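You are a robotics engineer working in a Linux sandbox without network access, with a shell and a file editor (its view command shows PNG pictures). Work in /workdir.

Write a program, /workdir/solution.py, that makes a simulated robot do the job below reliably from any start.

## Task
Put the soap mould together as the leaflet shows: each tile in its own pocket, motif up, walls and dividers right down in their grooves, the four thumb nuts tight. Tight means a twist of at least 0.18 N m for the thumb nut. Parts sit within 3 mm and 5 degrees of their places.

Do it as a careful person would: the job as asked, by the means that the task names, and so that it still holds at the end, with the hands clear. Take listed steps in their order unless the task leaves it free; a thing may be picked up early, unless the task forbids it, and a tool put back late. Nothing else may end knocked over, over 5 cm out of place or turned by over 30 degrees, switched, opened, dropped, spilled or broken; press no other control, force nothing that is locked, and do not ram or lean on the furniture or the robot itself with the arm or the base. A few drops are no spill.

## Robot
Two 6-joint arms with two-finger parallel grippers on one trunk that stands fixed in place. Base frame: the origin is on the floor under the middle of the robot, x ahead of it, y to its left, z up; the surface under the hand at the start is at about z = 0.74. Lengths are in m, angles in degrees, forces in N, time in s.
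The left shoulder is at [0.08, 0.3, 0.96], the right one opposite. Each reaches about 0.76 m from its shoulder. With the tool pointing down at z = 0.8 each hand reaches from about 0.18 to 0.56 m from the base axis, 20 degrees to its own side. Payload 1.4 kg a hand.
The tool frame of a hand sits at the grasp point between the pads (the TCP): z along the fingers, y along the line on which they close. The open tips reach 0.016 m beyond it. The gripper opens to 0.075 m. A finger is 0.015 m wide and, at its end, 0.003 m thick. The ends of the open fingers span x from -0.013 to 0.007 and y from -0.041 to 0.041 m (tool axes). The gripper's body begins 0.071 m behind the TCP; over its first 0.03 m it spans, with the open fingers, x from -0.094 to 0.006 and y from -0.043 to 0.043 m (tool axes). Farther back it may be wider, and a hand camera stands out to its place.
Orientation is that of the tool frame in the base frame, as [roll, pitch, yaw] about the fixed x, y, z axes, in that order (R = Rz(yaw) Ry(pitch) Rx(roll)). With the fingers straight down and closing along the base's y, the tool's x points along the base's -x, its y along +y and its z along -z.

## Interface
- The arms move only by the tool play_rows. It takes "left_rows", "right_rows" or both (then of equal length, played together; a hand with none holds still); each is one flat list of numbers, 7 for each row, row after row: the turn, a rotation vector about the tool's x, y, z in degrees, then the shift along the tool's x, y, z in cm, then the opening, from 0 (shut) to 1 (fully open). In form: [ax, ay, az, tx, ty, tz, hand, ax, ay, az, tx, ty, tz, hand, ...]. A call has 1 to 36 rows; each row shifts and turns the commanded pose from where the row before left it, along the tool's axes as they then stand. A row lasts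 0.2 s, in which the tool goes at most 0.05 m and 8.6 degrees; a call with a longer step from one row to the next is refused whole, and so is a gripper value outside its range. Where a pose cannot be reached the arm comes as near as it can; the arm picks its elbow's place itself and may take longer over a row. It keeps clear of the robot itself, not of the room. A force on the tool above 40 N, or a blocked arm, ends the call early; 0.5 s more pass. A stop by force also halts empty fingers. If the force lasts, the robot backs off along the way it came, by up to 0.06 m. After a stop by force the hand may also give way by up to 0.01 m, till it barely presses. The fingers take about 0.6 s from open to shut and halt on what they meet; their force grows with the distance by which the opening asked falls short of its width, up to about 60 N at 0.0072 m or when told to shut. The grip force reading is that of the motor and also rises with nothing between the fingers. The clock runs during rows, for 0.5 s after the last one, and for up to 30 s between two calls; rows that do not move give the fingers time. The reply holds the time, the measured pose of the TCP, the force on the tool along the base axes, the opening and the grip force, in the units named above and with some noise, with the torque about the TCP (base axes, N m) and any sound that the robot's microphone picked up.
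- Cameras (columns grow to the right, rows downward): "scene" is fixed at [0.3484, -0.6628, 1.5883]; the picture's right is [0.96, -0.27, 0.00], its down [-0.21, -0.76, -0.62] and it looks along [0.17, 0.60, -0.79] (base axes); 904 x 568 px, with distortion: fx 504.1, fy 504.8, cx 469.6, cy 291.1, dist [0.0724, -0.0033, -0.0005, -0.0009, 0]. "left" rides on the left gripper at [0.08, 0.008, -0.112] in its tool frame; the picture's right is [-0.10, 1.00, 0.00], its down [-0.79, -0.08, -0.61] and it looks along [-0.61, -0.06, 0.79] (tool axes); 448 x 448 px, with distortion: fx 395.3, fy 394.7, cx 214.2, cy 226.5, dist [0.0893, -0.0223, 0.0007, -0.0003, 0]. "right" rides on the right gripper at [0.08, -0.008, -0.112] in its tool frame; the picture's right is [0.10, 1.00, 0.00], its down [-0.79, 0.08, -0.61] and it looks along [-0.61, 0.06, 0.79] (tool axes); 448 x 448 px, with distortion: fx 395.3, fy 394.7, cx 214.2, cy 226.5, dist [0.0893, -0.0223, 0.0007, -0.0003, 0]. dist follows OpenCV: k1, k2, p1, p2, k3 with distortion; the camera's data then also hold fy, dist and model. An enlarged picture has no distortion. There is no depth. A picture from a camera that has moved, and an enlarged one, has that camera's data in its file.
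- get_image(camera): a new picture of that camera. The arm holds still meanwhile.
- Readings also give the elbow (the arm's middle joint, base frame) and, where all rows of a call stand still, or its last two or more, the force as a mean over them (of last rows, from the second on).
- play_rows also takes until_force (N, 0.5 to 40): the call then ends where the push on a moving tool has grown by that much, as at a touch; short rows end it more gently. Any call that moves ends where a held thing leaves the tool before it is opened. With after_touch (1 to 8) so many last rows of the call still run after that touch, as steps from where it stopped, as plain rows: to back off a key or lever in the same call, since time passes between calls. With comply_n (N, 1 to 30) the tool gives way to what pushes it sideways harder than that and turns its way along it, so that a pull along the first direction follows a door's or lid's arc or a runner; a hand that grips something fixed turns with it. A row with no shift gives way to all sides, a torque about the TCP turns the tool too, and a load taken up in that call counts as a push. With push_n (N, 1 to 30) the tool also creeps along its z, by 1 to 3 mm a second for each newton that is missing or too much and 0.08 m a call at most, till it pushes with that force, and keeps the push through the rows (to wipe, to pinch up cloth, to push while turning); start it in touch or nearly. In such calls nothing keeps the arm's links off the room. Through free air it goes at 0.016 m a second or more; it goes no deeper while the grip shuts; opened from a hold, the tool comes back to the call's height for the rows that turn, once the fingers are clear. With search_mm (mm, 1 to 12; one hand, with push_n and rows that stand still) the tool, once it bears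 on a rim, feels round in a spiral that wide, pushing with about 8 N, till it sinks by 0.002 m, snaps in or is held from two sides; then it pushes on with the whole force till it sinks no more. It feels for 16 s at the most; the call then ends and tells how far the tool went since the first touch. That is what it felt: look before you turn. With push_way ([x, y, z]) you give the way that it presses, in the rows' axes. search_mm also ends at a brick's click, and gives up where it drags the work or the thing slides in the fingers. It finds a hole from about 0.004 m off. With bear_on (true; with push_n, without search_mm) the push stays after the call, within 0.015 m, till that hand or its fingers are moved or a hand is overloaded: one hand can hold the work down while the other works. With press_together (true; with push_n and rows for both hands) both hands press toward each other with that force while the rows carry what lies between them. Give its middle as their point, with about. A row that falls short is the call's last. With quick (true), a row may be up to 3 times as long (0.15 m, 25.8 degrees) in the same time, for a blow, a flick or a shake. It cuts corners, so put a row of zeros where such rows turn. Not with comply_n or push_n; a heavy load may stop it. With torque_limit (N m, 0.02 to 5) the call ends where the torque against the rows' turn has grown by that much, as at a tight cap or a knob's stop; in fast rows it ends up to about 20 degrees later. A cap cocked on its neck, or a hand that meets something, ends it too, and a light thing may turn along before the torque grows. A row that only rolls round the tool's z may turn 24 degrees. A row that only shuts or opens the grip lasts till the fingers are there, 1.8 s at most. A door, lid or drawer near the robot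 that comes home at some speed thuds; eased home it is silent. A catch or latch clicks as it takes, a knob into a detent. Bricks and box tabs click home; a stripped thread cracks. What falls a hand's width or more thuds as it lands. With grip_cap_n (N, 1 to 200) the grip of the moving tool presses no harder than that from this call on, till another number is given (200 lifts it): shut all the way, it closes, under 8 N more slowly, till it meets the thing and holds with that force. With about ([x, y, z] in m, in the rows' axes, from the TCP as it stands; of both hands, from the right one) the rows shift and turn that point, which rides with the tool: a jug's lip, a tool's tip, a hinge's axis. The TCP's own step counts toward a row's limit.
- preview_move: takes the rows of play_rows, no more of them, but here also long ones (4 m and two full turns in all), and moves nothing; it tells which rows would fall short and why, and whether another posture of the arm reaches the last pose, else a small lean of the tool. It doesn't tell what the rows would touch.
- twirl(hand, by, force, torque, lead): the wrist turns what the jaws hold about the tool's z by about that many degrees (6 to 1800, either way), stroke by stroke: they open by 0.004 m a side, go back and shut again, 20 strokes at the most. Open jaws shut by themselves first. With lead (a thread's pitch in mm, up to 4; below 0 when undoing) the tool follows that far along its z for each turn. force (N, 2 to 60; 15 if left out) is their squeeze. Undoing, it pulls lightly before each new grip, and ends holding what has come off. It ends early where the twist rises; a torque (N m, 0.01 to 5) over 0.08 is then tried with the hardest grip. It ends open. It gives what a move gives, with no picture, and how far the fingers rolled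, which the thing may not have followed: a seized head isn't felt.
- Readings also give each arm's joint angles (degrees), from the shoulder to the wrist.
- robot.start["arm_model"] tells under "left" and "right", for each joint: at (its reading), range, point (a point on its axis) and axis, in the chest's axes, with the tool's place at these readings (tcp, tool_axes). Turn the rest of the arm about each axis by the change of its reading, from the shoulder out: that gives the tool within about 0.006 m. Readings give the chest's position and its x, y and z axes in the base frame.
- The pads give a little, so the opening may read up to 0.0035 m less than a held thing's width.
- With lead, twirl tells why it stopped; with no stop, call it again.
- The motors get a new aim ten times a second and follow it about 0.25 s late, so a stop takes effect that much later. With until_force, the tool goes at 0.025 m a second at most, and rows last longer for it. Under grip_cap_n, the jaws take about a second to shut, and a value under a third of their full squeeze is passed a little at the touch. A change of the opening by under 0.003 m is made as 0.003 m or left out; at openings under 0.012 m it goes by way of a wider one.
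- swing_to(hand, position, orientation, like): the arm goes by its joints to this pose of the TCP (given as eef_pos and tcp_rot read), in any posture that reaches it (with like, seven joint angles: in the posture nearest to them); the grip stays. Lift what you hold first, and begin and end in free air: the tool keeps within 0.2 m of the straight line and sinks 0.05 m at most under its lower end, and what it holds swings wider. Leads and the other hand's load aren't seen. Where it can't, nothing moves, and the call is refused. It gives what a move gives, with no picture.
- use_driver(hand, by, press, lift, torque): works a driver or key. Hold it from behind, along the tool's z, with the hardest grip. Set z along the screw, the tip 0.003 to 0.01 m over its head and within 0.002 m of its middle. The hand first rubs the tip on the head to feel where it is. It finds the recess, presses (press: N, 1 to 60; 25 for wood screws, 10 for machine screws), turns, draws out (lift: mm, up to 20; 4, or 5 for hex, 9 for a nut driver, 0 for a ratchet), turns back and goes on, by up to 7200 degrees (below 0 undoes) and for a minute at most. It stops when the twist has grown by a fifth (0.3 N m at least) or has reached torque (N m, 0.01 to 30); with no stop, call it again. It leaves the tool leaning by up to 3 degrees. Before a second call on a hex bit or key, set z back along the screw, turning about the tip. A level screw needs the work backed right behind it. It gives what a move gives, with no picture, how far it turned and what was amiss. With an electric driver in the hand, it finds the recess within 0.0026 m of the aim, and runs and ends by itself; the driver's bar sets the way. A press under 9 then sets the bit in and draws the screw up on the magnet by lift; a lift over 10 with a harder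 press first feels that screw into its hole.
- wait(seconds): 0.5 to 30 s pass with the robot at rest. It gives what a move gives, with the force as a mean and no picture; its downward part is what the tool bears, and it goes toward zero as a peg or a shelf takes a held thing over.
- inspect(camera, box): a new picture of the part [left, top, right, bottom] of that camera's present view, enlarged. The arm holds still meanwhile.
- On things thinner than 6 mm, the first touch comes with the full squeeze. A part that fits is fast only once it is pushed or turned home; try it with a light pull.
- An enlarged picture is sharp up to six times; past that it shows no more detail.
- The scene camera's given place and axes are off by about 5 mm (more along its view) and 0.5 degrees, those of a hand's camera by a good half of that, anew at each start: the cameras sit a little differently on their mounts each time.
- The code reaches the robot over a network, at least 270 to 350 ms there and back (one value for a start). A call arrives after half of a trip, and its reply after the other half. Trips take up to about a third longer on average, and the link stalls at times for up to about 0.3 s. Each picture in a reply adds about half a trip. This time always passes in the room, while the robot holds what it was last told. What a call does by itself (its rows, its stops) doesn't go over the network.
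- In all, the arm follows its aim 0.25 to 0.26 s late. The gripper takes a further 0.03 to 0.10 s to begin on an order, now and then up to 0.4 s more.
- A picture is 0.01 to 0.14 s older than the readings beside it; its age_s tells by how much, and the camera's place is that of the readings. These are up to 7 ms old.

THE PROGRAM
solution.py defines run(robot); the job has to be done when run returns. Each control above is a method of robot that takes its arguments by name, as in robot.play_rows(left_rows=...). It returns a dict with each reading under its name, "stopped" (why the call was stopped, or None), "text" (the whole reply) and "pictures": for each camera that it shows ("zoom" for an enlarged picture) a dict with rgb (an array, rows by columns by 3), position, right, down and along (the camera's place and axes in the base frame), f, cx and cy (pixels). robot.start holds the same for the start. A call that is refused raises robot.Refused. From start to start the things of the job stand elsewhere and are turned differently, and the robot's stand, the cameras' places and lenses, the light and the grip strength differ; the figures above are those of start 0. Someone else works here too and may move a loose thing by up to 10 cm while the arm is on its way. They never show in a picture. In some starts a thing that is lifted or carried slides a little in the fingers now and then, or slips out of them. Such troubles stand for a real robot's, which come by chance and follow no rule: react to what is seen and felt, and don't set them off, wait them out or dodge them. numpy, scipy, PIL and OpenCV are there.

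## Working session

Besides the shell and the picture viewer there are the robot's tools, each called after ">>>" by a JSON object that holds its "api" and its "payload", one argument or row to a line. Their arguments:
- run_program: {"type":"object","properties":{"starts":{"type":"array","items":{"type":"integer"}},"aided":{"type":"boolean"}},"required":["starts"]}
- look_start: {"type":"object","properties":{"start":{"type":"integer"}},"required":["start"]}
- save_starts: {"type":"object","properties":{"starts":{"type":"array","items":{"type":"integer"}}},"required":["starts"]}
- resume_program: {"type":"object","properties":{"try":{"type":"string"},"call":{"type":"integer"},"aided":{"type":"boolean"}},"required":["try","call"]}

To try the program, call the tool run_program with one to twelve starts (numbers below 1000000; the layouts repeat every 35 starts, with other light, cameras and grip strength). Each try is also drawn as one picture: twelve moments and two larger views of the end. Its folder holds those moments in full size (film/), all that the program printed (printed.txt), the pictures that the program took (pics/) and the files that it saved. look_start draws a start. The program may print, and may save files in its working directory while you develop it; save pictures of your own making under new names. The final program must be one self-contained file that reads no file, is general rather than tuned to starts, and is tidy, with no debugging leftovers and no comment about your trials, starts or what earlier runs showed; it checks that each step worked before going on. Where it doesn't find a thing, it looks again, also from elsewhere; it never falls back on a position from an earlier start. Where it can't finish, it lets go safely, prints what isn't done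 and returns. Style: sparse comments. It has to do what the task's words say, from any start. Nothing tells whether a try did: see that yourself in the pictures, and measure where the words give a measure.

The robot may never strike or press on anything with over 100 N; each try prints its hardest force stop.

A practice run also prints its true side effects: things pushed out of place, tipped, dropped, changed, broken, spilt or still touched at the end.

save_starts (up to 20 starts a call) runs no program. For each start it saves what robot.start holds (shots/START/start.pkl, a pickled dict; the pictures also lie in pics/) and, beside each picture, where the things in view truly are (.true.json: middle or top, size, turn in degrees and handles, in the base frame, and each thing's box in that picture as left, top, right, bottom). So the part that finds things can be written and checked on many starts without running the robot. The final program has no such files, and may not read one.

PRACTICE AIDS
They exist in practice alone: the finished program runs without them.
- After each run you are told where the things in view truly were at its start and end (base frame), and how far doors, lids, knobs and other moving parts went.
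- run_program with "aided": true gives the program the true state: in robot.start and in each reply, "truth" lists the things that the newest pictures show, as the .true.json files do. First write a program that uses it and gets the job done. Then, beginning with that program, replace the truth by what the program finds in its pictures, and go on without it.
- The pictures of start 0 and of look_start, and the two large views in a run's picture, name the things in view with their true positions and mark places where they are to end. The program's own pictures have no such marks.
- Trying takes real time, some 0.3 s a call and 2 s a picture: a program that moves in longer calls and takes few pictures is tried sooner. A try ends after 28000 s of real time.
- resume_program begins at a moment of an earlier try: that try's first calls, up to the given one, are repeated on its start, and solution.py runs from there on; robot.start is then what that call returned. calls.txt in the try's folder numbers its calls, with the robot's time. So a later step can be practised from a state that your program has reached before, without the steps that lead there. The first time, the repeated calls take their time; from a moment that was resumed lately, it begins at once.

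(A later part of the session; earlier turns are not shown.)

```bash
cd /workdir && cat src/40_plan.py
```

```text
# ---------------------------------------------------------------- planning

def grid(*ranges, step):
    axes = [np.linspace(a, b, int(np.ceil((b - a) / step)) + 1) for a, b in ranges]
    return np.array(list(itertools.product(*axes)))


def hull_points(box, step, margin):
    points = grid(*box, step=step)
    points = points[(abs(points[:, :, None] - np.array(box)) < 1e-9).any((1, 2))]
    return np.c_[points, np.full(len(points), margin)]


def gripper_points():
    """Points on a finger and on the rest of the hand, each with the room that it needs."""
    finger = []
    for z in np.r_[15.5:0:-3, -2:-61:-5.5] * MM:
        back, front, thick = (np.interp(-z, -FINGER[:, 0], FINGER[:, i]) for i in (1, 2, 3))
        room = np.interp(z, (-0.04, 0, 0.012), (0.003, 0.001, 0.0005))
        finger += [(x, y, z, room) for x, y in grid((back, front), (0, thick), step=0.0065) if y in (0, thick) or x in (back, front)]
    body = [hull_points([(-0.095, 0.006), (-0.048, 0.048), (-0.1, -0.06)], 0.014, 0.008),
            hull_points([(0.073, 0.097), (-0.02, 0.02), (-0.133, -0.109)], 0.013, 0.008),
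            [(x, 0, -0.132, 0.012) for x in (0.0, 0.02, 0.04, 0.06)],
            [(-0.044, 0, z, 0.045) for z in (-0.12, -0.15, -0.18, -0.21)]]
    return np.array(finger), np.vstack(body)


FINGER_POINTS, BODY_POINTS = gripper_points()
OUTER_POINTS = BODY_POINTS[(abs(BODY_POINTS[:, 1]) > 0.047) | (BODY_POINTS[:, 0] > 0.09) | (BODY_POINTS[:, 3] > 0.01)].astype(np.float32)
PART_POINTS = {kind: hull_points(s.hull[0], 0.007 if kind != 'base' else 0.02, 0) for kind, s in SHAPES.items() if s.size.any()}
LIMB_POINTS = {kind: np.vstack([hull_points(box, 0.035, 0)[:, :3] for box in SHAPES[kind].boxes])
               for kind in ('upper arm', 'forearm', 'wrist', 'hand', 'finger')}


def hand_points(opening, held=None):
    finger = FINGER_POINTS + (0, opening / 2, 0, 0)
    clouds = [finger, finger * (1, -1, 1, 1), BODY_POINTS]
    if held:
        clouds.append(np.c_[apply(held.T, PART_POINTS[held.kind][:, :3]), PART_POINTS[held.kind][:, 3]])
    return np.vstack(clouds)


def box_distance(points, boxes):
    d = np.maximum(boxes[:, :, 0] - points[:, None], points[:, None] - boxes[:, :, 1])
    return (np.linalg.norm(np.maximum(d, 0), axis=2) + np.minimum(d.max(2), 0)).min(1)


def clearance(T, cloud, things, enough=0.012, table=True):
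    """The least room to spare between the points of a cloud at this pose and the things, the deck or the table."""
    points, need = apply(T, cloud[:, :3]), cloud[:, 3]
    least = min(enough, (points[:, 2] - need).min() - TABLE) if table else enough
    low, high = (points - need[:, None]).min(0), (points + need[:, None]).max(0)
    for thing in [DECK, *things]:
        W, hull = thing.world, thing.shape.hull
        middle, half = apply(W, hull[0].mean(1)), abs(W[:3, :3]) @ np.ptp(hull[0], axis=1) / 2
        if np.maximum(low - middle - half, middle - half - high).max() < least:
            local = (points - W[:3, 3]) @ W[:3, :3]
            near = box_distance(local, hull) - need < least
            if near.any():
                least = min(least, (box_distance(local[near], thing.shape.boxes) - need[near]).min())
    return least


def apart(some, others):
    """The least room between the limbs of two arms."""
    return min(box_distance(apply(inverse(b.world) @ a.world, LIMB_POINTS[a.kind]), b.shape.boxes).min() for a in some for b in others)


def in_sight(eye, points, things):
    hidden = [blocked(apply(inverse(t.world), eye), apply(inverse(t.world), points), t.shape.boxes) for t in [DECK, *things]]
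    return ~np.any(hidden, 0)


def viewpoints(arm, target, distances, slopes=(25, 85), count=3000):
    """Postures from which the hand's camera sees the target over the fingers, with the directions that it looks in."""
    azimuth, slope, roll = RNG.uniform((-np.pi, slopes[0] * DEG, -np.pi), (np.pi, slopes[1] * DEG, np.pi), (count, 3)).T
    ways = np.c_[np.cos(azimuth) * np.cos(slope), np.sin(azimuth) * np.cos(slope), -np.sin(slope)]
    level = unit(np.cross(ways, UP))
    right = level * np.cos(roll)[:, None] + np.cross(ways, level) * np.sin(roll)[:, None]
    C = np.tile(np.eye(4), (count, 1, 1))
    C[:, :3] = np.stack([right, np.cross(ways, right), ways, target - ways * RNG.uniform(*distances, (count, 1))], -1)
    poses = C @ pose(turn((-0.2, 0, 0))) @ inverse(arm.camera.T)
    postures = arm.solve(poses)
    good = (arm.ease(postures) > 4 * DEG) & (poses[:, 0, 3] > 0.22) & (poses[:, 2, 2] < -0.3)
    return postures[good], ways[good]


def overlooks(arm, targets, distances):
    """Postures for looking at any of the targets from well above everything."""
    postures = viewpoints(arm, RNG.choice(targets, 12000), distances, (40, 88), 12000)[0]
    poses = arm.truly(postures)
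    extremes = poses @ np.array([(0, 0, 0.016, 1), (0.1, 0, -0.11, 1), (-0.096, 0, -0.047, 1), (-0.044, 0, -0.2, 1)]).T
    x, y, z = np.moveaxis(extremes[:, :3], 1, 0)
    return postures[(z.min(1) > TABLE + 0.135) & (x.max(1) < 0.64) & (abs(y * arm.side - 0.21).max(1) < 0.38) & (poses[:, 0, 3] > 0.24)]


CELLS = grid((0.2, 0.9), (-0.66, 0.66), (TABLE + 0.01,) * 2, step=0.03)
CELLS = CELLS[np.hypot(CELLS[:, 0] - 0.06, abs(CELLS[:, 1]) - 0.3) < 0.85]


def coverage(cameras):
    """How well each hand camera's pose sees each cell of the table."""
    rows = []
    for C in cameras:
        x, y, z = apply(inverse(C), CELLS).T
        inside = (abs(x) < 0.5 * z) & (y > -0.52 * z) & (y < z * np.where(abs(x) < 0.2 * z, 0.3, -0.12))
        sight = C[:3, 3] - CELLS
        rows.append(np.minimum(0.4 * sight[:, 2] / (sight ** 2).sum(1), 1) * inside * in_sight(C[:3, 3], CELLS, []))
    return np.array(rows).reshape(-1, len(CELLS))


def lifted(arm, q, height):
    """A posture with the tool that high over the same spot, leaning outwards as far as the reach asks for."""
    T = arm.truly(q)
    if T[2, 3] >= height:
        return q
    T[2, 3] = height
    across = np.cross(unit((T[:3, 3] - arm.foot) * (1, 1, 0)), UP)
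    leans = np.r_[0:60:3, -3:-30:-3] * DEG
    postures = arm.solve([about(T[:3, 3], across * lean) @ T for lean in leans])
    return postures[(np.minimum(arm.ease(postures), min(arm.ease(q), 3 * DEG)) - 0.02 * abs(leans)).argmax()]


def lookout(arm, T):
    """A pose near this one from which the robot's deck does not hide what is under the hand."""
    spot = np.r_[T[0, 3] - 0.03, T[1, 3], TABLE]
    poses = np.array([about(T[:3, 3], (0, lean * DEG, 0)) @ T for lean in range(0, 31, 5)])
    for pose_, ease in zip(poses, arm.ease(arm.solve(poses))):
        if ease > 0 and in_sight((pose_ @ arm.camera.T)[:3, 3], spot[None], [])[0]:
            return pose_
    return T


def route(arm, goal, things):
    """Postures that lead to the goal by the lowest way over everything."""
    cloud = hand_points(max(arm.asked, arm.opening), arm.held)
    ends = [clearance(arm.truly(q), cloud, things) for q in (arm.q, goal)]
    best = None
    for height in TABLE + np.array([0.05, 0.075, 0.1, 0.125, 0.15, 0.18, 0.21, 0.25]):
        way = [arm.q, lifted(arm, arm.q, height), lifted(arm, goal, height), goal]
        fine = np.vstack([np.linspace(a, b, int(abs(b - a) @ (0.5, 0.5, 0.4, 0.3, 0.3, 0.2) / 0.012) + 2)
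                          for a, b in zip(way, way[1:])])
        poses = arm.truly(fine)
        room = np.inf
        for T in RNG.permutation(poses):
            allowed = [end + 0.25 * gap(T, E)[0] - 0.002 for end, E in zip(ends, poses[[0, -1]])]
            room = min(room, clearance(T, cloud, things, 0.02) - min(0.015, *allowed))
            if best and room < best[0]:
                break
        if not best or room > best[0]:
            best = room, [q for q, last in zip(way[1:], way) if abs(q - last).max() > 1e-6]
        if room >= 0:
            break
    return best[1]


# ---------------------------------------------------------------- taking parts and giving them to their places

# For each kind: the fingertips' height over its underside, their places along it, and how far the tool may lean across it.
GRIPS = {'tile': (7, (0, 8, 16), 0), 'long wall': (29, (0, 14, 45, 60), 24), 'end wall': (31, (0, 15, 30), 20),
         'long divider': (33, (0, 14, 45), 4), 'cross divider': (33, (18, 32, 45), 4), 'bar': (2, (0, 15, 30, 50), 0),
         'nut': (3.2, (0,), 0)}
# How far a part travels straight down into its place.
ENTRY = {'tile': 0.0054, 'long wall': 0.071, 'end wall': 0.05, 'long divider': 0.05, 'cross divider': 0.05, 'bar': 0.021,
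         'nut': 0.0046}
HOVER = 0.03
TIPS = corners([(-0.005, 0.0065), (-0.0024, 0.0024), (0.0155, 0.0155)])


def tip_pose(yaw, tilt, point, depth=0.0):
    """The tool's pose with the fingers, that far up from their tips, over a point and their lowest corner at its height."""
    T = downward(yaw, tilt)
    T[:3, 3] = np.array(point) - np.r_[apply(T, TIPS.mean(0) - UP * depth)[:2], apply(T, TIPS)[:, 2].min()]
    return T


def stance(thing):
    """The frame under the middle of a thing as it lies, and its size in that frame."""
    W, size = thing.world, thing.shape.size
    up = 1 if abs(W[2, 1]) > abs(W[2, 2]) else 2
    z = W[:3, up] * np.sign(W[2, up])
    return pose(np.c_[W[:3, 0], np.cross(z, W[:3, 0]), z], apply(W, UP * size[2] / 2) - z * size[up] / 2), size[[0, 3 - up, up]]


def upright(thing):
    return thing.world[2, 2] > 0.71


@functools.lru_cache(maxsize=None)
def grasps_of(kind, height):
    """Poses of the tool in the frame under a part, and how bad each is."""
    places = sorted({side * place for place in GRIPS[kind][1] for side in (1, -1)})
    yaws, tilts = (range(0, 360, 20), range(-15, 36, 10)) if kind == 'nut' else ((0, 180), range(-25, 46, 5))
    options = list(itertools.product(yaws, tilts, places))
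    depth, scale = 0.006 * (kind == 'nut'), 12 if kind == 'tile' else 25
    poses = [tip_pose(yaw * DEG, tilt * DEG, (place * MM, 0, height * MM), depth) for yaw, tilt, place in options]
    return np.array(poses), np.array([((tilt - 5) / 20) ** 2 + (place / scale) ** 2 for _, tilt, place in options])


def off_deck(poses, margin):
    """Whether the hand stays that far from the front of the robot's deck at these poses."""
    front, top = apply(DECK.world, DECK.shape.boxes[0, :, 1])[::2]
    good = np.ones(poses.shape[:-2], bool)
    near = poses[..., 0, 3] < front + 0.24
    x, z = np.moveaxis(poses[near][:, ::2, :3].astype(np.float32) @ OUTER_POINTS[:, :3].T + poses[near][:, ::2, 3:], 1, 0)
    good[near] = (np.maximum(x - front, z - top) - OUTER_POINTS[:, 3]).min(1, initial=1) > margin
    return good


def strain(arm, poses, rise, slack=0.0):
    """How awkward it is for the arm to be at these poses and that much above them."""
    q = arm.solve(np.array([poses, raised(poses, rise)]))
    ease = arm.ease(q).min(0)
    good = (ease > -slack) & off_deck(poses, -0.1 * slack) & off_deck(arm.forward(q[0]), -0.004 - 0.1 * slack)
    return np.where(good, (np.maximum(20 * DEG - ease, 0) / (10 * DEG)) ** 2 + ((q[0, ..., 4] - np.pi / 2) / 0.9) ** 2, np.inf)


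def whim(part, count=None):
    """Random costs that vary the ways to handle a part after several attempts."""
    return RNG.random(count) * np.clip(part.handled - 2, 0, 4)


def leaning(W, grasps, lean):
    return W @ about(UP * 0.04, (lean, 0, 0)) @ grasps


class Plan:
    def __init__(self, arm, part, grasp, lean, width, opening, goal, least, cost):
        self.arm, self.part, self.grasp, self.lean, self.width, self.opening = arm, part, grasp, lean, width, opening
        self.goal, self.least, self.cost = goal, least, cost

    def pick(self):
        return leaning(self.part.world, self.grasp, self.lean)


def plans(arm, part, things, goals=None, entry=0.0, at=None, offered=False):
    """Ways to take a part, where it lies or as it is offered upright, and to put it at one of the goals; the likeliest first."""
    lying = Thing(part.kind, np.eye(4) if offered else part.world if at is None else at)
    F, (_, width, height) = stance(lying)
    tips, _, most = GRIPS[part.kind] if upright(lying) else (np.interp(height / MM, (5, 18, 50), (1, 6, 33)), 0, 0)
    grasps, cost = grasps_of(part.kind, tips)
    grasps = inverse(lying.world) @ F @ grasps
    others = [t for t in things if t is not part]
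    leans = np.arange(-most, most + 1, 4) * DEG if not offered else np.zeros(1)
    poses = np.array([leaning(lying.world, grasps, lean) for lean in leans])
    total = (cost + whim(part, len(cost)) + (leans[:, None] / (7 * DEG)) ** 2 + (0 if offered else strain(arm, poses, HOVER)))[None]
    if goals is not None and total.min() < np.inf:
        total = total + strain(arm, np.array(goals)[:, None] @ grasps, entry + 0.008)[:, None]

    @functools.lru_cache(maxsize=None)
    def take(l, g):
        options = []
        for spare in np.array([0.018, 0.011, 0.006]) if not offered else ():
            opening = min(width + spare + 0.02 * abs(leans[l]), WIDEST)
            cloud = hand_points(opening)
            if clearance(poses[l, g], hand_points(opening + 0.02), [lying], table=False) < 0.001 or clearance(poses[l, g], cloud, []) < 0:
                break
            options.append((min(clearance(poses[l, g], cloud, others, table=False), spare / 2 - 0.0005), opening))
            if options[-1][0] > 0.005:
                break
        return (1, min(width + 0.022, WIDEST)) if offered else max(options, default=(-1, 0))

    @functools.lru_cache(maxsize=None)
    def give(k, g):
        return 1 if goals is None else clearance(goals[k] @ grasps[g], hand_points(width + 0.003), others, table=False)

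    for k, l, g in zip(*np.unravel_index(np.argsort(total, None)[:np.isfinite(total).sum()], total.shape)):
        room, opening = take(l, g)
        if room > 0.0003 and give(k, g) > 0:
            crowding = (max(0.005 - room, 0) / 0.002) ** 2 + (max(0.003 - give(k, g), 0) / 0.0015) ** 2
            yield Plan(arm, part, grasps[g], leans[l], width, opening, goals and goals[k], total[k, l, g], total[k, l, g] + crowding)
        if take.cache_info().misses + give.cache_info().misses > 1200:
            return


def plan(*arguments, **options):
    """The best of those ways, or None."""
    best = None
    for way in plans(*arguments, **options):
        if best and way.least > best.cost - 0.3:
            break
        best = way if not best or way.cost < best.cost else best
    return best


def handover(giver, taker, part, things, goals, entry):
    """A way for one hand to take a part as it lies, one for the other hand to take it over, and the part's pose meanwhile."""
    gives = list(itertools.islice(plans(giver, part, things), 40))
    takes = list(itertools.islice(plans(taker, part, things, goals, entry, offered=True), 60)) if gives else []
    meetings = np.array([pose(turn(unit(RNG.normal(size=3)) * np.pi * RNG.random() ** 0.4), p) @ shift(z=-part.shape.size[2] / 2)
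                         for p in RNG.uniform((0.32, -0.12, TABLE + 0.17), (0.52, 0.12, TABLE + 0.3), (2500, 3))])

    @functools.lru_cache(maxsize=None)
    def ease(way):
        return way.arm.ease(way.arm.solve([meetings @ way.grasp, meetings @ way.grasp @ shift(z=-0.05)])).min(0)

    tried = 0
    for give, take in sorted(itertools.product(gives, takes), key=lambda pair: pair[0].cost + pair[1].cost):
        hand = hand_things(give.grasp, give.width) + hand_things(give.grasp, give.opening)
        if min(clearance(shift(z=9) @ take.grasp, hand_points(w), [Thing(t.kind, shift(z=9) @ t.T) for t in hand])
               for w in (take.width, take.opening)) < 0.003:
            continue
        both = np.minimum(ease(give), ease(take))
        for i in np.argsort(-both)[:20]:
            if both[i] > 8 * DEG and all(
                    clearance(meetings[i] @ a.grasp, hand_points(a.opening), things + b.arm.limbs(b.arm.solve(meetings[i] @ b.grasp))) > 0.01
                    for a, b in ((give, take), (take, give))):
                return give, take, meetings[i]
        tried += 1
        if tried == 15:
            break
    return None


class Slot:
    """A place in the base's frame: what goes there, and the poses that it may have."""

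    def __init__(self, name, x, y, z, *yaws):
        self.name, self.kind = name, 'tile' if name in POCKETS else name
        self.poses = [flat(x * MM, y * MM, z * MM, yaw * DEG) for yaw in yaws]
        self.part, self.tight = None, False

    @property
    def done(self):
        return self.part is not None and (self.tight or self.kind != 'nut')


NUT_SEAT, PITCH = (PLATE + 60) * MM, MM / (2 * np.pi)


def leaflet():
    return [
        [Slot(colour, x, y, PLATE - POCKET_DEPTH, 90, -90) for colour, (x, y) in sorted(POCKETS.items(), key=lambda p: abs(p[1][0]))],
        [Slot('long wall', 0, y, PLATE, 180 * (y > 0)) for y in (83.5, -83.5)],
        [Slot('end wall', x, 0, PLATE, np.sign(x) * 90) for x in (89, -89)],
        [Slot('long divider', 0, 0, PLATE, 0, 180)],
        [Slot('cross divider', x, 0, PLATE, 90, -90) for x in (28.5, -28.5)],
        [Slot('bar', x, 0, PLATE + 50, 90, -90) for x in (104, -104)],
        [Slot('nut', x, y, STUD_TOP - ENTRY['nut'] / MM, *range(0, 360, 20)) for x, y in STUDS],
    ]


def nut_pose(nut, yaw, tilt):
    return tip_pose(yaw, tilt, nut.world[:3, 3] + UP * GRIPS['nut'][0] * MM, 0.006)


def strokes(arms, nut):
    """The arm and tilt that turn a nut farthest in one stroke; the headings at which strokes begin and end, and the hand comes down."""
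    options = []
    for arm, tilt in itertools.product(arms, np.array([0, 8, 15, 22, 30, 36]) * DEG):
        yaws = np.angle(planar(nut.world)[0] - complex(*arm.foot[:2])) + np.arange(150, -150, -3) * DEG
        poses = np.array([nut_pose(nut, yaw, tilt) for yaw in yaws])
        on, over = arm.ease(arm.solve([poses, raised(poses, HOVER)]))
        for fine, run in itertools.groupby(range(len(yaws)), ((on > 4 * DEG) & off_deck(poses, 0.003)).__getitem__):
            run = list(run)
            entry = max(run[:len(run) // 2 + 1], key=lambda i: min(over[i], 5 * DEG))
            if fine and len(run) > 10 and over[entry] > -2 * DEG:
                worth = 3 * DEG * len(run) - 1.5 * tilt + 0.3 * whim(nut)
                options.append((worth, arm, tilt, yaws[run[0]], yaws[run[-1]], yaws[entry]))
    if not options:
        raise Trouble('no hand can turn a nut there')
    return max(options, key=lambda option: option[0])[1:]


# ---------------------------------------------------------------- moving things about on the table (places are complex numbers)

def planar(T):
    return complex(T[0, 3], T[1, 3]), yaw_of(T)


def footprint(thing):
    F, size = stance(thing)
    return apply(F, grid((-size[0] / 2, size[0] / 2), (-size[1] / 2, size[1] / 2), (0, 0), step=0.012))[:, :2] @ (1, 1j)


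def gaps(size, spots, yaws, things):
    """The gaps between each thing and a rectangle at each of these places."""
    rows = np.zeros((len(things), len(spots)))
    for row, thing in zip(rows, things):
        local = (footprint(thing) - spots[:, None]) * np.exp(-1j * (yaws + 0 * spots.real))[:, None]
        row[:] = np.hypot(np.maximum(abs(local.real) - size[0] / 2, 0), np.maximum(abs(local.imag) - size[1] / 2, 0)).min(1)
    return rows


def border(things):
    """The outline, anticlockwise, of the part of the table that is known to be there because things lie on it."""
    points = np.concatenate([footprint(t) for t in things])
    return cv2.convexHull(np.c_[points.real, points.imag].astype(np.float32))[:, 0] @ (1, 1j)


def overhang(outline, size, spots, yaws):
    ends = spots[:, None] + np.exp(1j * (yaws + 0 * spots.real))[:, None] * (np.array(rectangle(*size[:2])) @ (1, 1j))
    sides = np.roll(outline, -1) - outline
    return -((ends[..., None] - outline) * np.conj(sides) / abs(sides)).imag.min((1, 2))


def awkwardness(arms, kind, spots, yaws, limit=0.48):
    """How hard it is to reach a part at these places: the tool can lean out along the part, but not across it."""
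    out = np.array([spots - complex(*arm.foot[:2]) for arm in arms])
    gain = 0.035 if kind == 'nut' else 0.14 * abs(np.cos(np.angle(out) - yaws)) ** 1.3
    return (np.maximum((abs(out) - gain).min(0) - limit, 0) / 0.012) ** 2


def trouble_of_moving(things):
    return np.array([1e4 if t.parent else {'nut': 2, 'tile': 3, 'bar': 8, 'end wall': 15, 'long wall': 15}.get(t.kind, 1e4) for t in things])


def base_target(base, needs, things, outline):
    """A place for the base at which the arms reach all the open slots, and the things that are in the way there."""
    here, yaw = planar(base.world)
    spots = np.r_[here, RNG.uniform((0.38, -0.09), (0.56, 0.09), (2500, 2)) @ (1, 1j)]
    yaws = yaw + np.r_[0, RNG.uniform(-1, 1, 2500)]
    cost = 4 * (spots != here) + abs(spots - here) / 0.1 + abs(yaws - yaw) / 0.5
    cost += (np.maximum(overhang(outline, base.shape.size, spots, yaws) - 0.012, 0) / 0.003) ** 2
    cost += (np.maximum(0.42 - spots.real, 0) / 0.015) ** 2
    for slot, detours in needs:
        offset, angle = planar(slot.poses[0])
        hard = {arm: awkwardness([arm], slot.kind, spots + offset * np.exp(1j * yaws), yaws + angle) for arm in detours}
        cost += np.min([hard[arm] + 5 * np.maximum(hard[arm] - 7, 0) + detours[arm] for arm in detours], 0)
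    best = np.r_[0, np.argsort(cost)[:1000]]
    spots, yaws, cost = spots[best], yaws[best], cost[best]
    room = np.array([gaps(base.shape.size, here + s * (spots - here), yaw + s * (yaws - yaw), things) for s in np.linspace(0, 1, 9)])
    blocking = (room.min(0) < np.minimum(0.01, room[0] - 0.003)) | (room[-1] < np.minimum(0.014, room[0] - 0.003))
    i = (cost + trouble_of_moving(things) @ blocking).argmin()
    return flat(spots[i].real, spots[i].imag, TABLE, yaws[i]), [t for t, b in zip(things, blocking[:, i]) if b]


def base_drag(arms, base, target, studs, things):
    """For each hand a stud to pinch and the tool's pose there, such that together they can take the base to the target."""
    path = np.array([between(base.world, target, s) for s in np.linspace(0, 1, 5)])
    attitudes = list(itertools.product(np.arange(-60, 61, 15) * DEG, np.arange(0, 46, 7.5) * DEG))
    options = {arm: [] for arm in arms}
    for arm, stud in itertools.product(arms, studs):
        poses = np.array([[tip_pose(yaw, tilt, apply(B, stud), 0.007) for yaw, tilt in attitudes] for B in path])
        cost = strain(arm, poses, HOVER).max(0) + [(tilt / 0.4) ** 2 + (yaw + 0.15 * arm.side) ** 2 for yaw, tilt in attitudes]
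        for i in np.argsort(cost)[:12]:
            if cost[i] < np.inf and all(clearance(T, hand_points(0.026), things + [Thing('base', B)]) > 0.002 for T, B in zip(poses[:, i], path)):
                options[arm].append((cost[i], stud, poses[:, i]))
    for pair in sorted(itertools.product(*options.values()), key=lambda pair: pair[0][0] + pair[1][0]):
        (_, one, left), (_, other, right) = pair
        if one is not other and all(clearance(A, hand_points(0.026), hand_things(B, 0.026), 0.03) > 0.025 for A, B in zip(left, right)):
            return {arm: (stud, poses[0]) for arm, (_, stud, poses) in zip(arms, pair)}
    return None


def free_places(part, things, outline, cost_of):
    """Poses on the table for a part as it lies, with room round them; the cheapest first."""
    F, size = stance(part)
    spots, yaws = RNG.uniform((0.25, -0.58), (0.58, 0.58), (3000, 2)) @ (1, 1j), RNG.uniform(-np.pi, np.pi, 3000)
    cost = cost_of(spots, yaws) + abs(spots - planar(F)[0]) / 0.15 + (np.maximum(0.34 - spots.real, 0) / 0.03) ** 2
    cost += (np.maximum(overhang(outline, size, spots, yaws) - 0.005, 0) / 0.004) ** 2
    others = [t for t in things if t is not part]
    wanted = np.array([0.06 if t.kind == 'base' else 0.04 if stance(t)[1][2] > 0.03 else 0.025 for t in others])[:, None]
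    room = gaps(size, spots, yaws, others)
    cost += np.where(room.min(0) > 0.012, ((np.maximum(1 - room / wanted, 0) / 0.2) ** 2).max(0), np.inf)
    return [flat(spots[i].real, spots[i].imag, TABLE, yaws[i]) @ inverse(F) @ part.world for i in np.argsort(cost)[:40] if cost[i] < 50]


def touching(arm, points, count=5000):
    """Poses in which the shut fingertips' lowest corner is at one of the points."""
    spots = RNG.choice(points, count)
    azimuth, tilt, roll = RNG.uniform((-0.7, 0, -2), (0.7, 0.95, 2), (count, 3)).T
    azimuth += np.arctan2(*(spots - arm.foot).T[1::-1])
    poses = np.array([downward(a, t) @ flat(0, 0, 0, r) for a, t, r in zip(azimuth, tilt, roll)])
    tips = poses[:, :3, :3] @ TIPS.T
    poses[:, :3, 3] = spots - tips[np.arange(count), :, tips[:, 2].argmin(1)]
    return poses, tilt


def slide_plan(arm, thing, riders, hook, things, outline, cost_of):
    """A touch with shut fingers, on top or hooked behind a divider; a move that lowers the cost; and what is in its way."""
    F, size = stance(thing)
    here, yaw = planar(F)
    others = [t for t in things if t is not thing and t not in riders]
    moves = RNG.uniform(0.02, 0.24, 3000) * np.exp(2j * np.pi * RNG.random(3000))
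    turns = np.r_[np.zeros(1501), RNG.uniform(-0.9, 0.9, 1500) * (not riders)]
    if hook:
        back = F[:3, 1] * np.sign(F[:3, 1] @ (F[:3, 3] - arm.foot))
        first = min(riders, key=lambda t: t.world[:3, 3] @ back)
        points = [F[:3, 3] + back * ((first.world[:3, 3] - F[:3, 3]) @ back + d) + UP * 0.041 + F[:3, 0] * 0.01 * s
                  for d in (0.016, 0.02, 0.024) for s in (-1, 0, 1)]
        moves = abs(moves) * complex(*-back[:2]) * np.exp(0.1j * np.angle(moves))
    else:
        a, b = size[:2] / 2 - np.minimum(size[:2] / 2, (0.022, 0.01))
        points = apply(F, grid((-a, a), (-b, b), (size[2],) * 2, step=0.007))
    moves = np.r_[0, moves]
    room = np.min([[gaps(stance(t)[1], planar(stance(t)[0])[0] + s * moves, yaw + s * turns, others) for s in np.linspace(0, 1, 9)]
                   for t in [thing] + riders], 0)
    blocking = room.min(0) < np.minimum(0.012, room[0] - 0.002)
    crowding = np.where(blocking, 0, np.maximum(0.03 - room[-1], 0) / 0.01).max(0) ** 2
    cost = cost_of(moves, turns) + abs(moves) / 0.15 + 2 * (turns != 0) + abs(turns) + crowding + trouble_of_moving(others) @ blocking
    beyond = overhang(outline, size, here + moves, yaw + turns)
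    cost[beyond > max(beyond[0], 0) + 0.02] = np.inf
    poses, tilt = touching(arm, points)
    start = strain(arm, poses, 0.02)
    effort = (tilt / 0.35) ** 2 + (abs(poses[:, :2, 3] @ (1, 1j) - here) / 0.06) ** 2
    good = np.argsort(start + effort)[:min(np.isfinite(start).sum(), 900)]
    poses, start, effort, cloud = poses[good], start[good], effort[good], hand_points(0)
    free = functools.lru_cache(None)(lambda i: clearance(raised(poses[i], 0.003), cloud, things) > (0.003 if hook else 0.001))
    better = [k for k in np.argsort(cost) if cost[k] < 0.8 * cost[0] - 0.5]
    for k in [better[int(rank) - 1] for rank in np.unique(np.geomspace(1, len(better), 30).round())] if better and len(good) else ():
        stages = [shift(s * moves[k].real, s * moves[k].imag) @ about(F[:3, 3], UP * s * turns[k]) for s in (0.25, 0.5, 0.75, 1)]
        ways = np.array([stage @ poses for stage in stages])
        total = np.maximum(strain(arm, ways[1::2], 0.02).max(0), start) + effort
        staying = [t for t, b in zip(others, blocking[:, k]) if not b]
        for i in itertools.islice(filter(free, np.argsort(total)[:np.isfinite(total).sum()]), 12):
            if all(clearance(T, cloud, staying, table=False) > 0.004 for T in ways[:, i]):
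                return inverse(thing.world) @ poses[i], stages[-1], [t for t in others if t not in staying]
    return None
```

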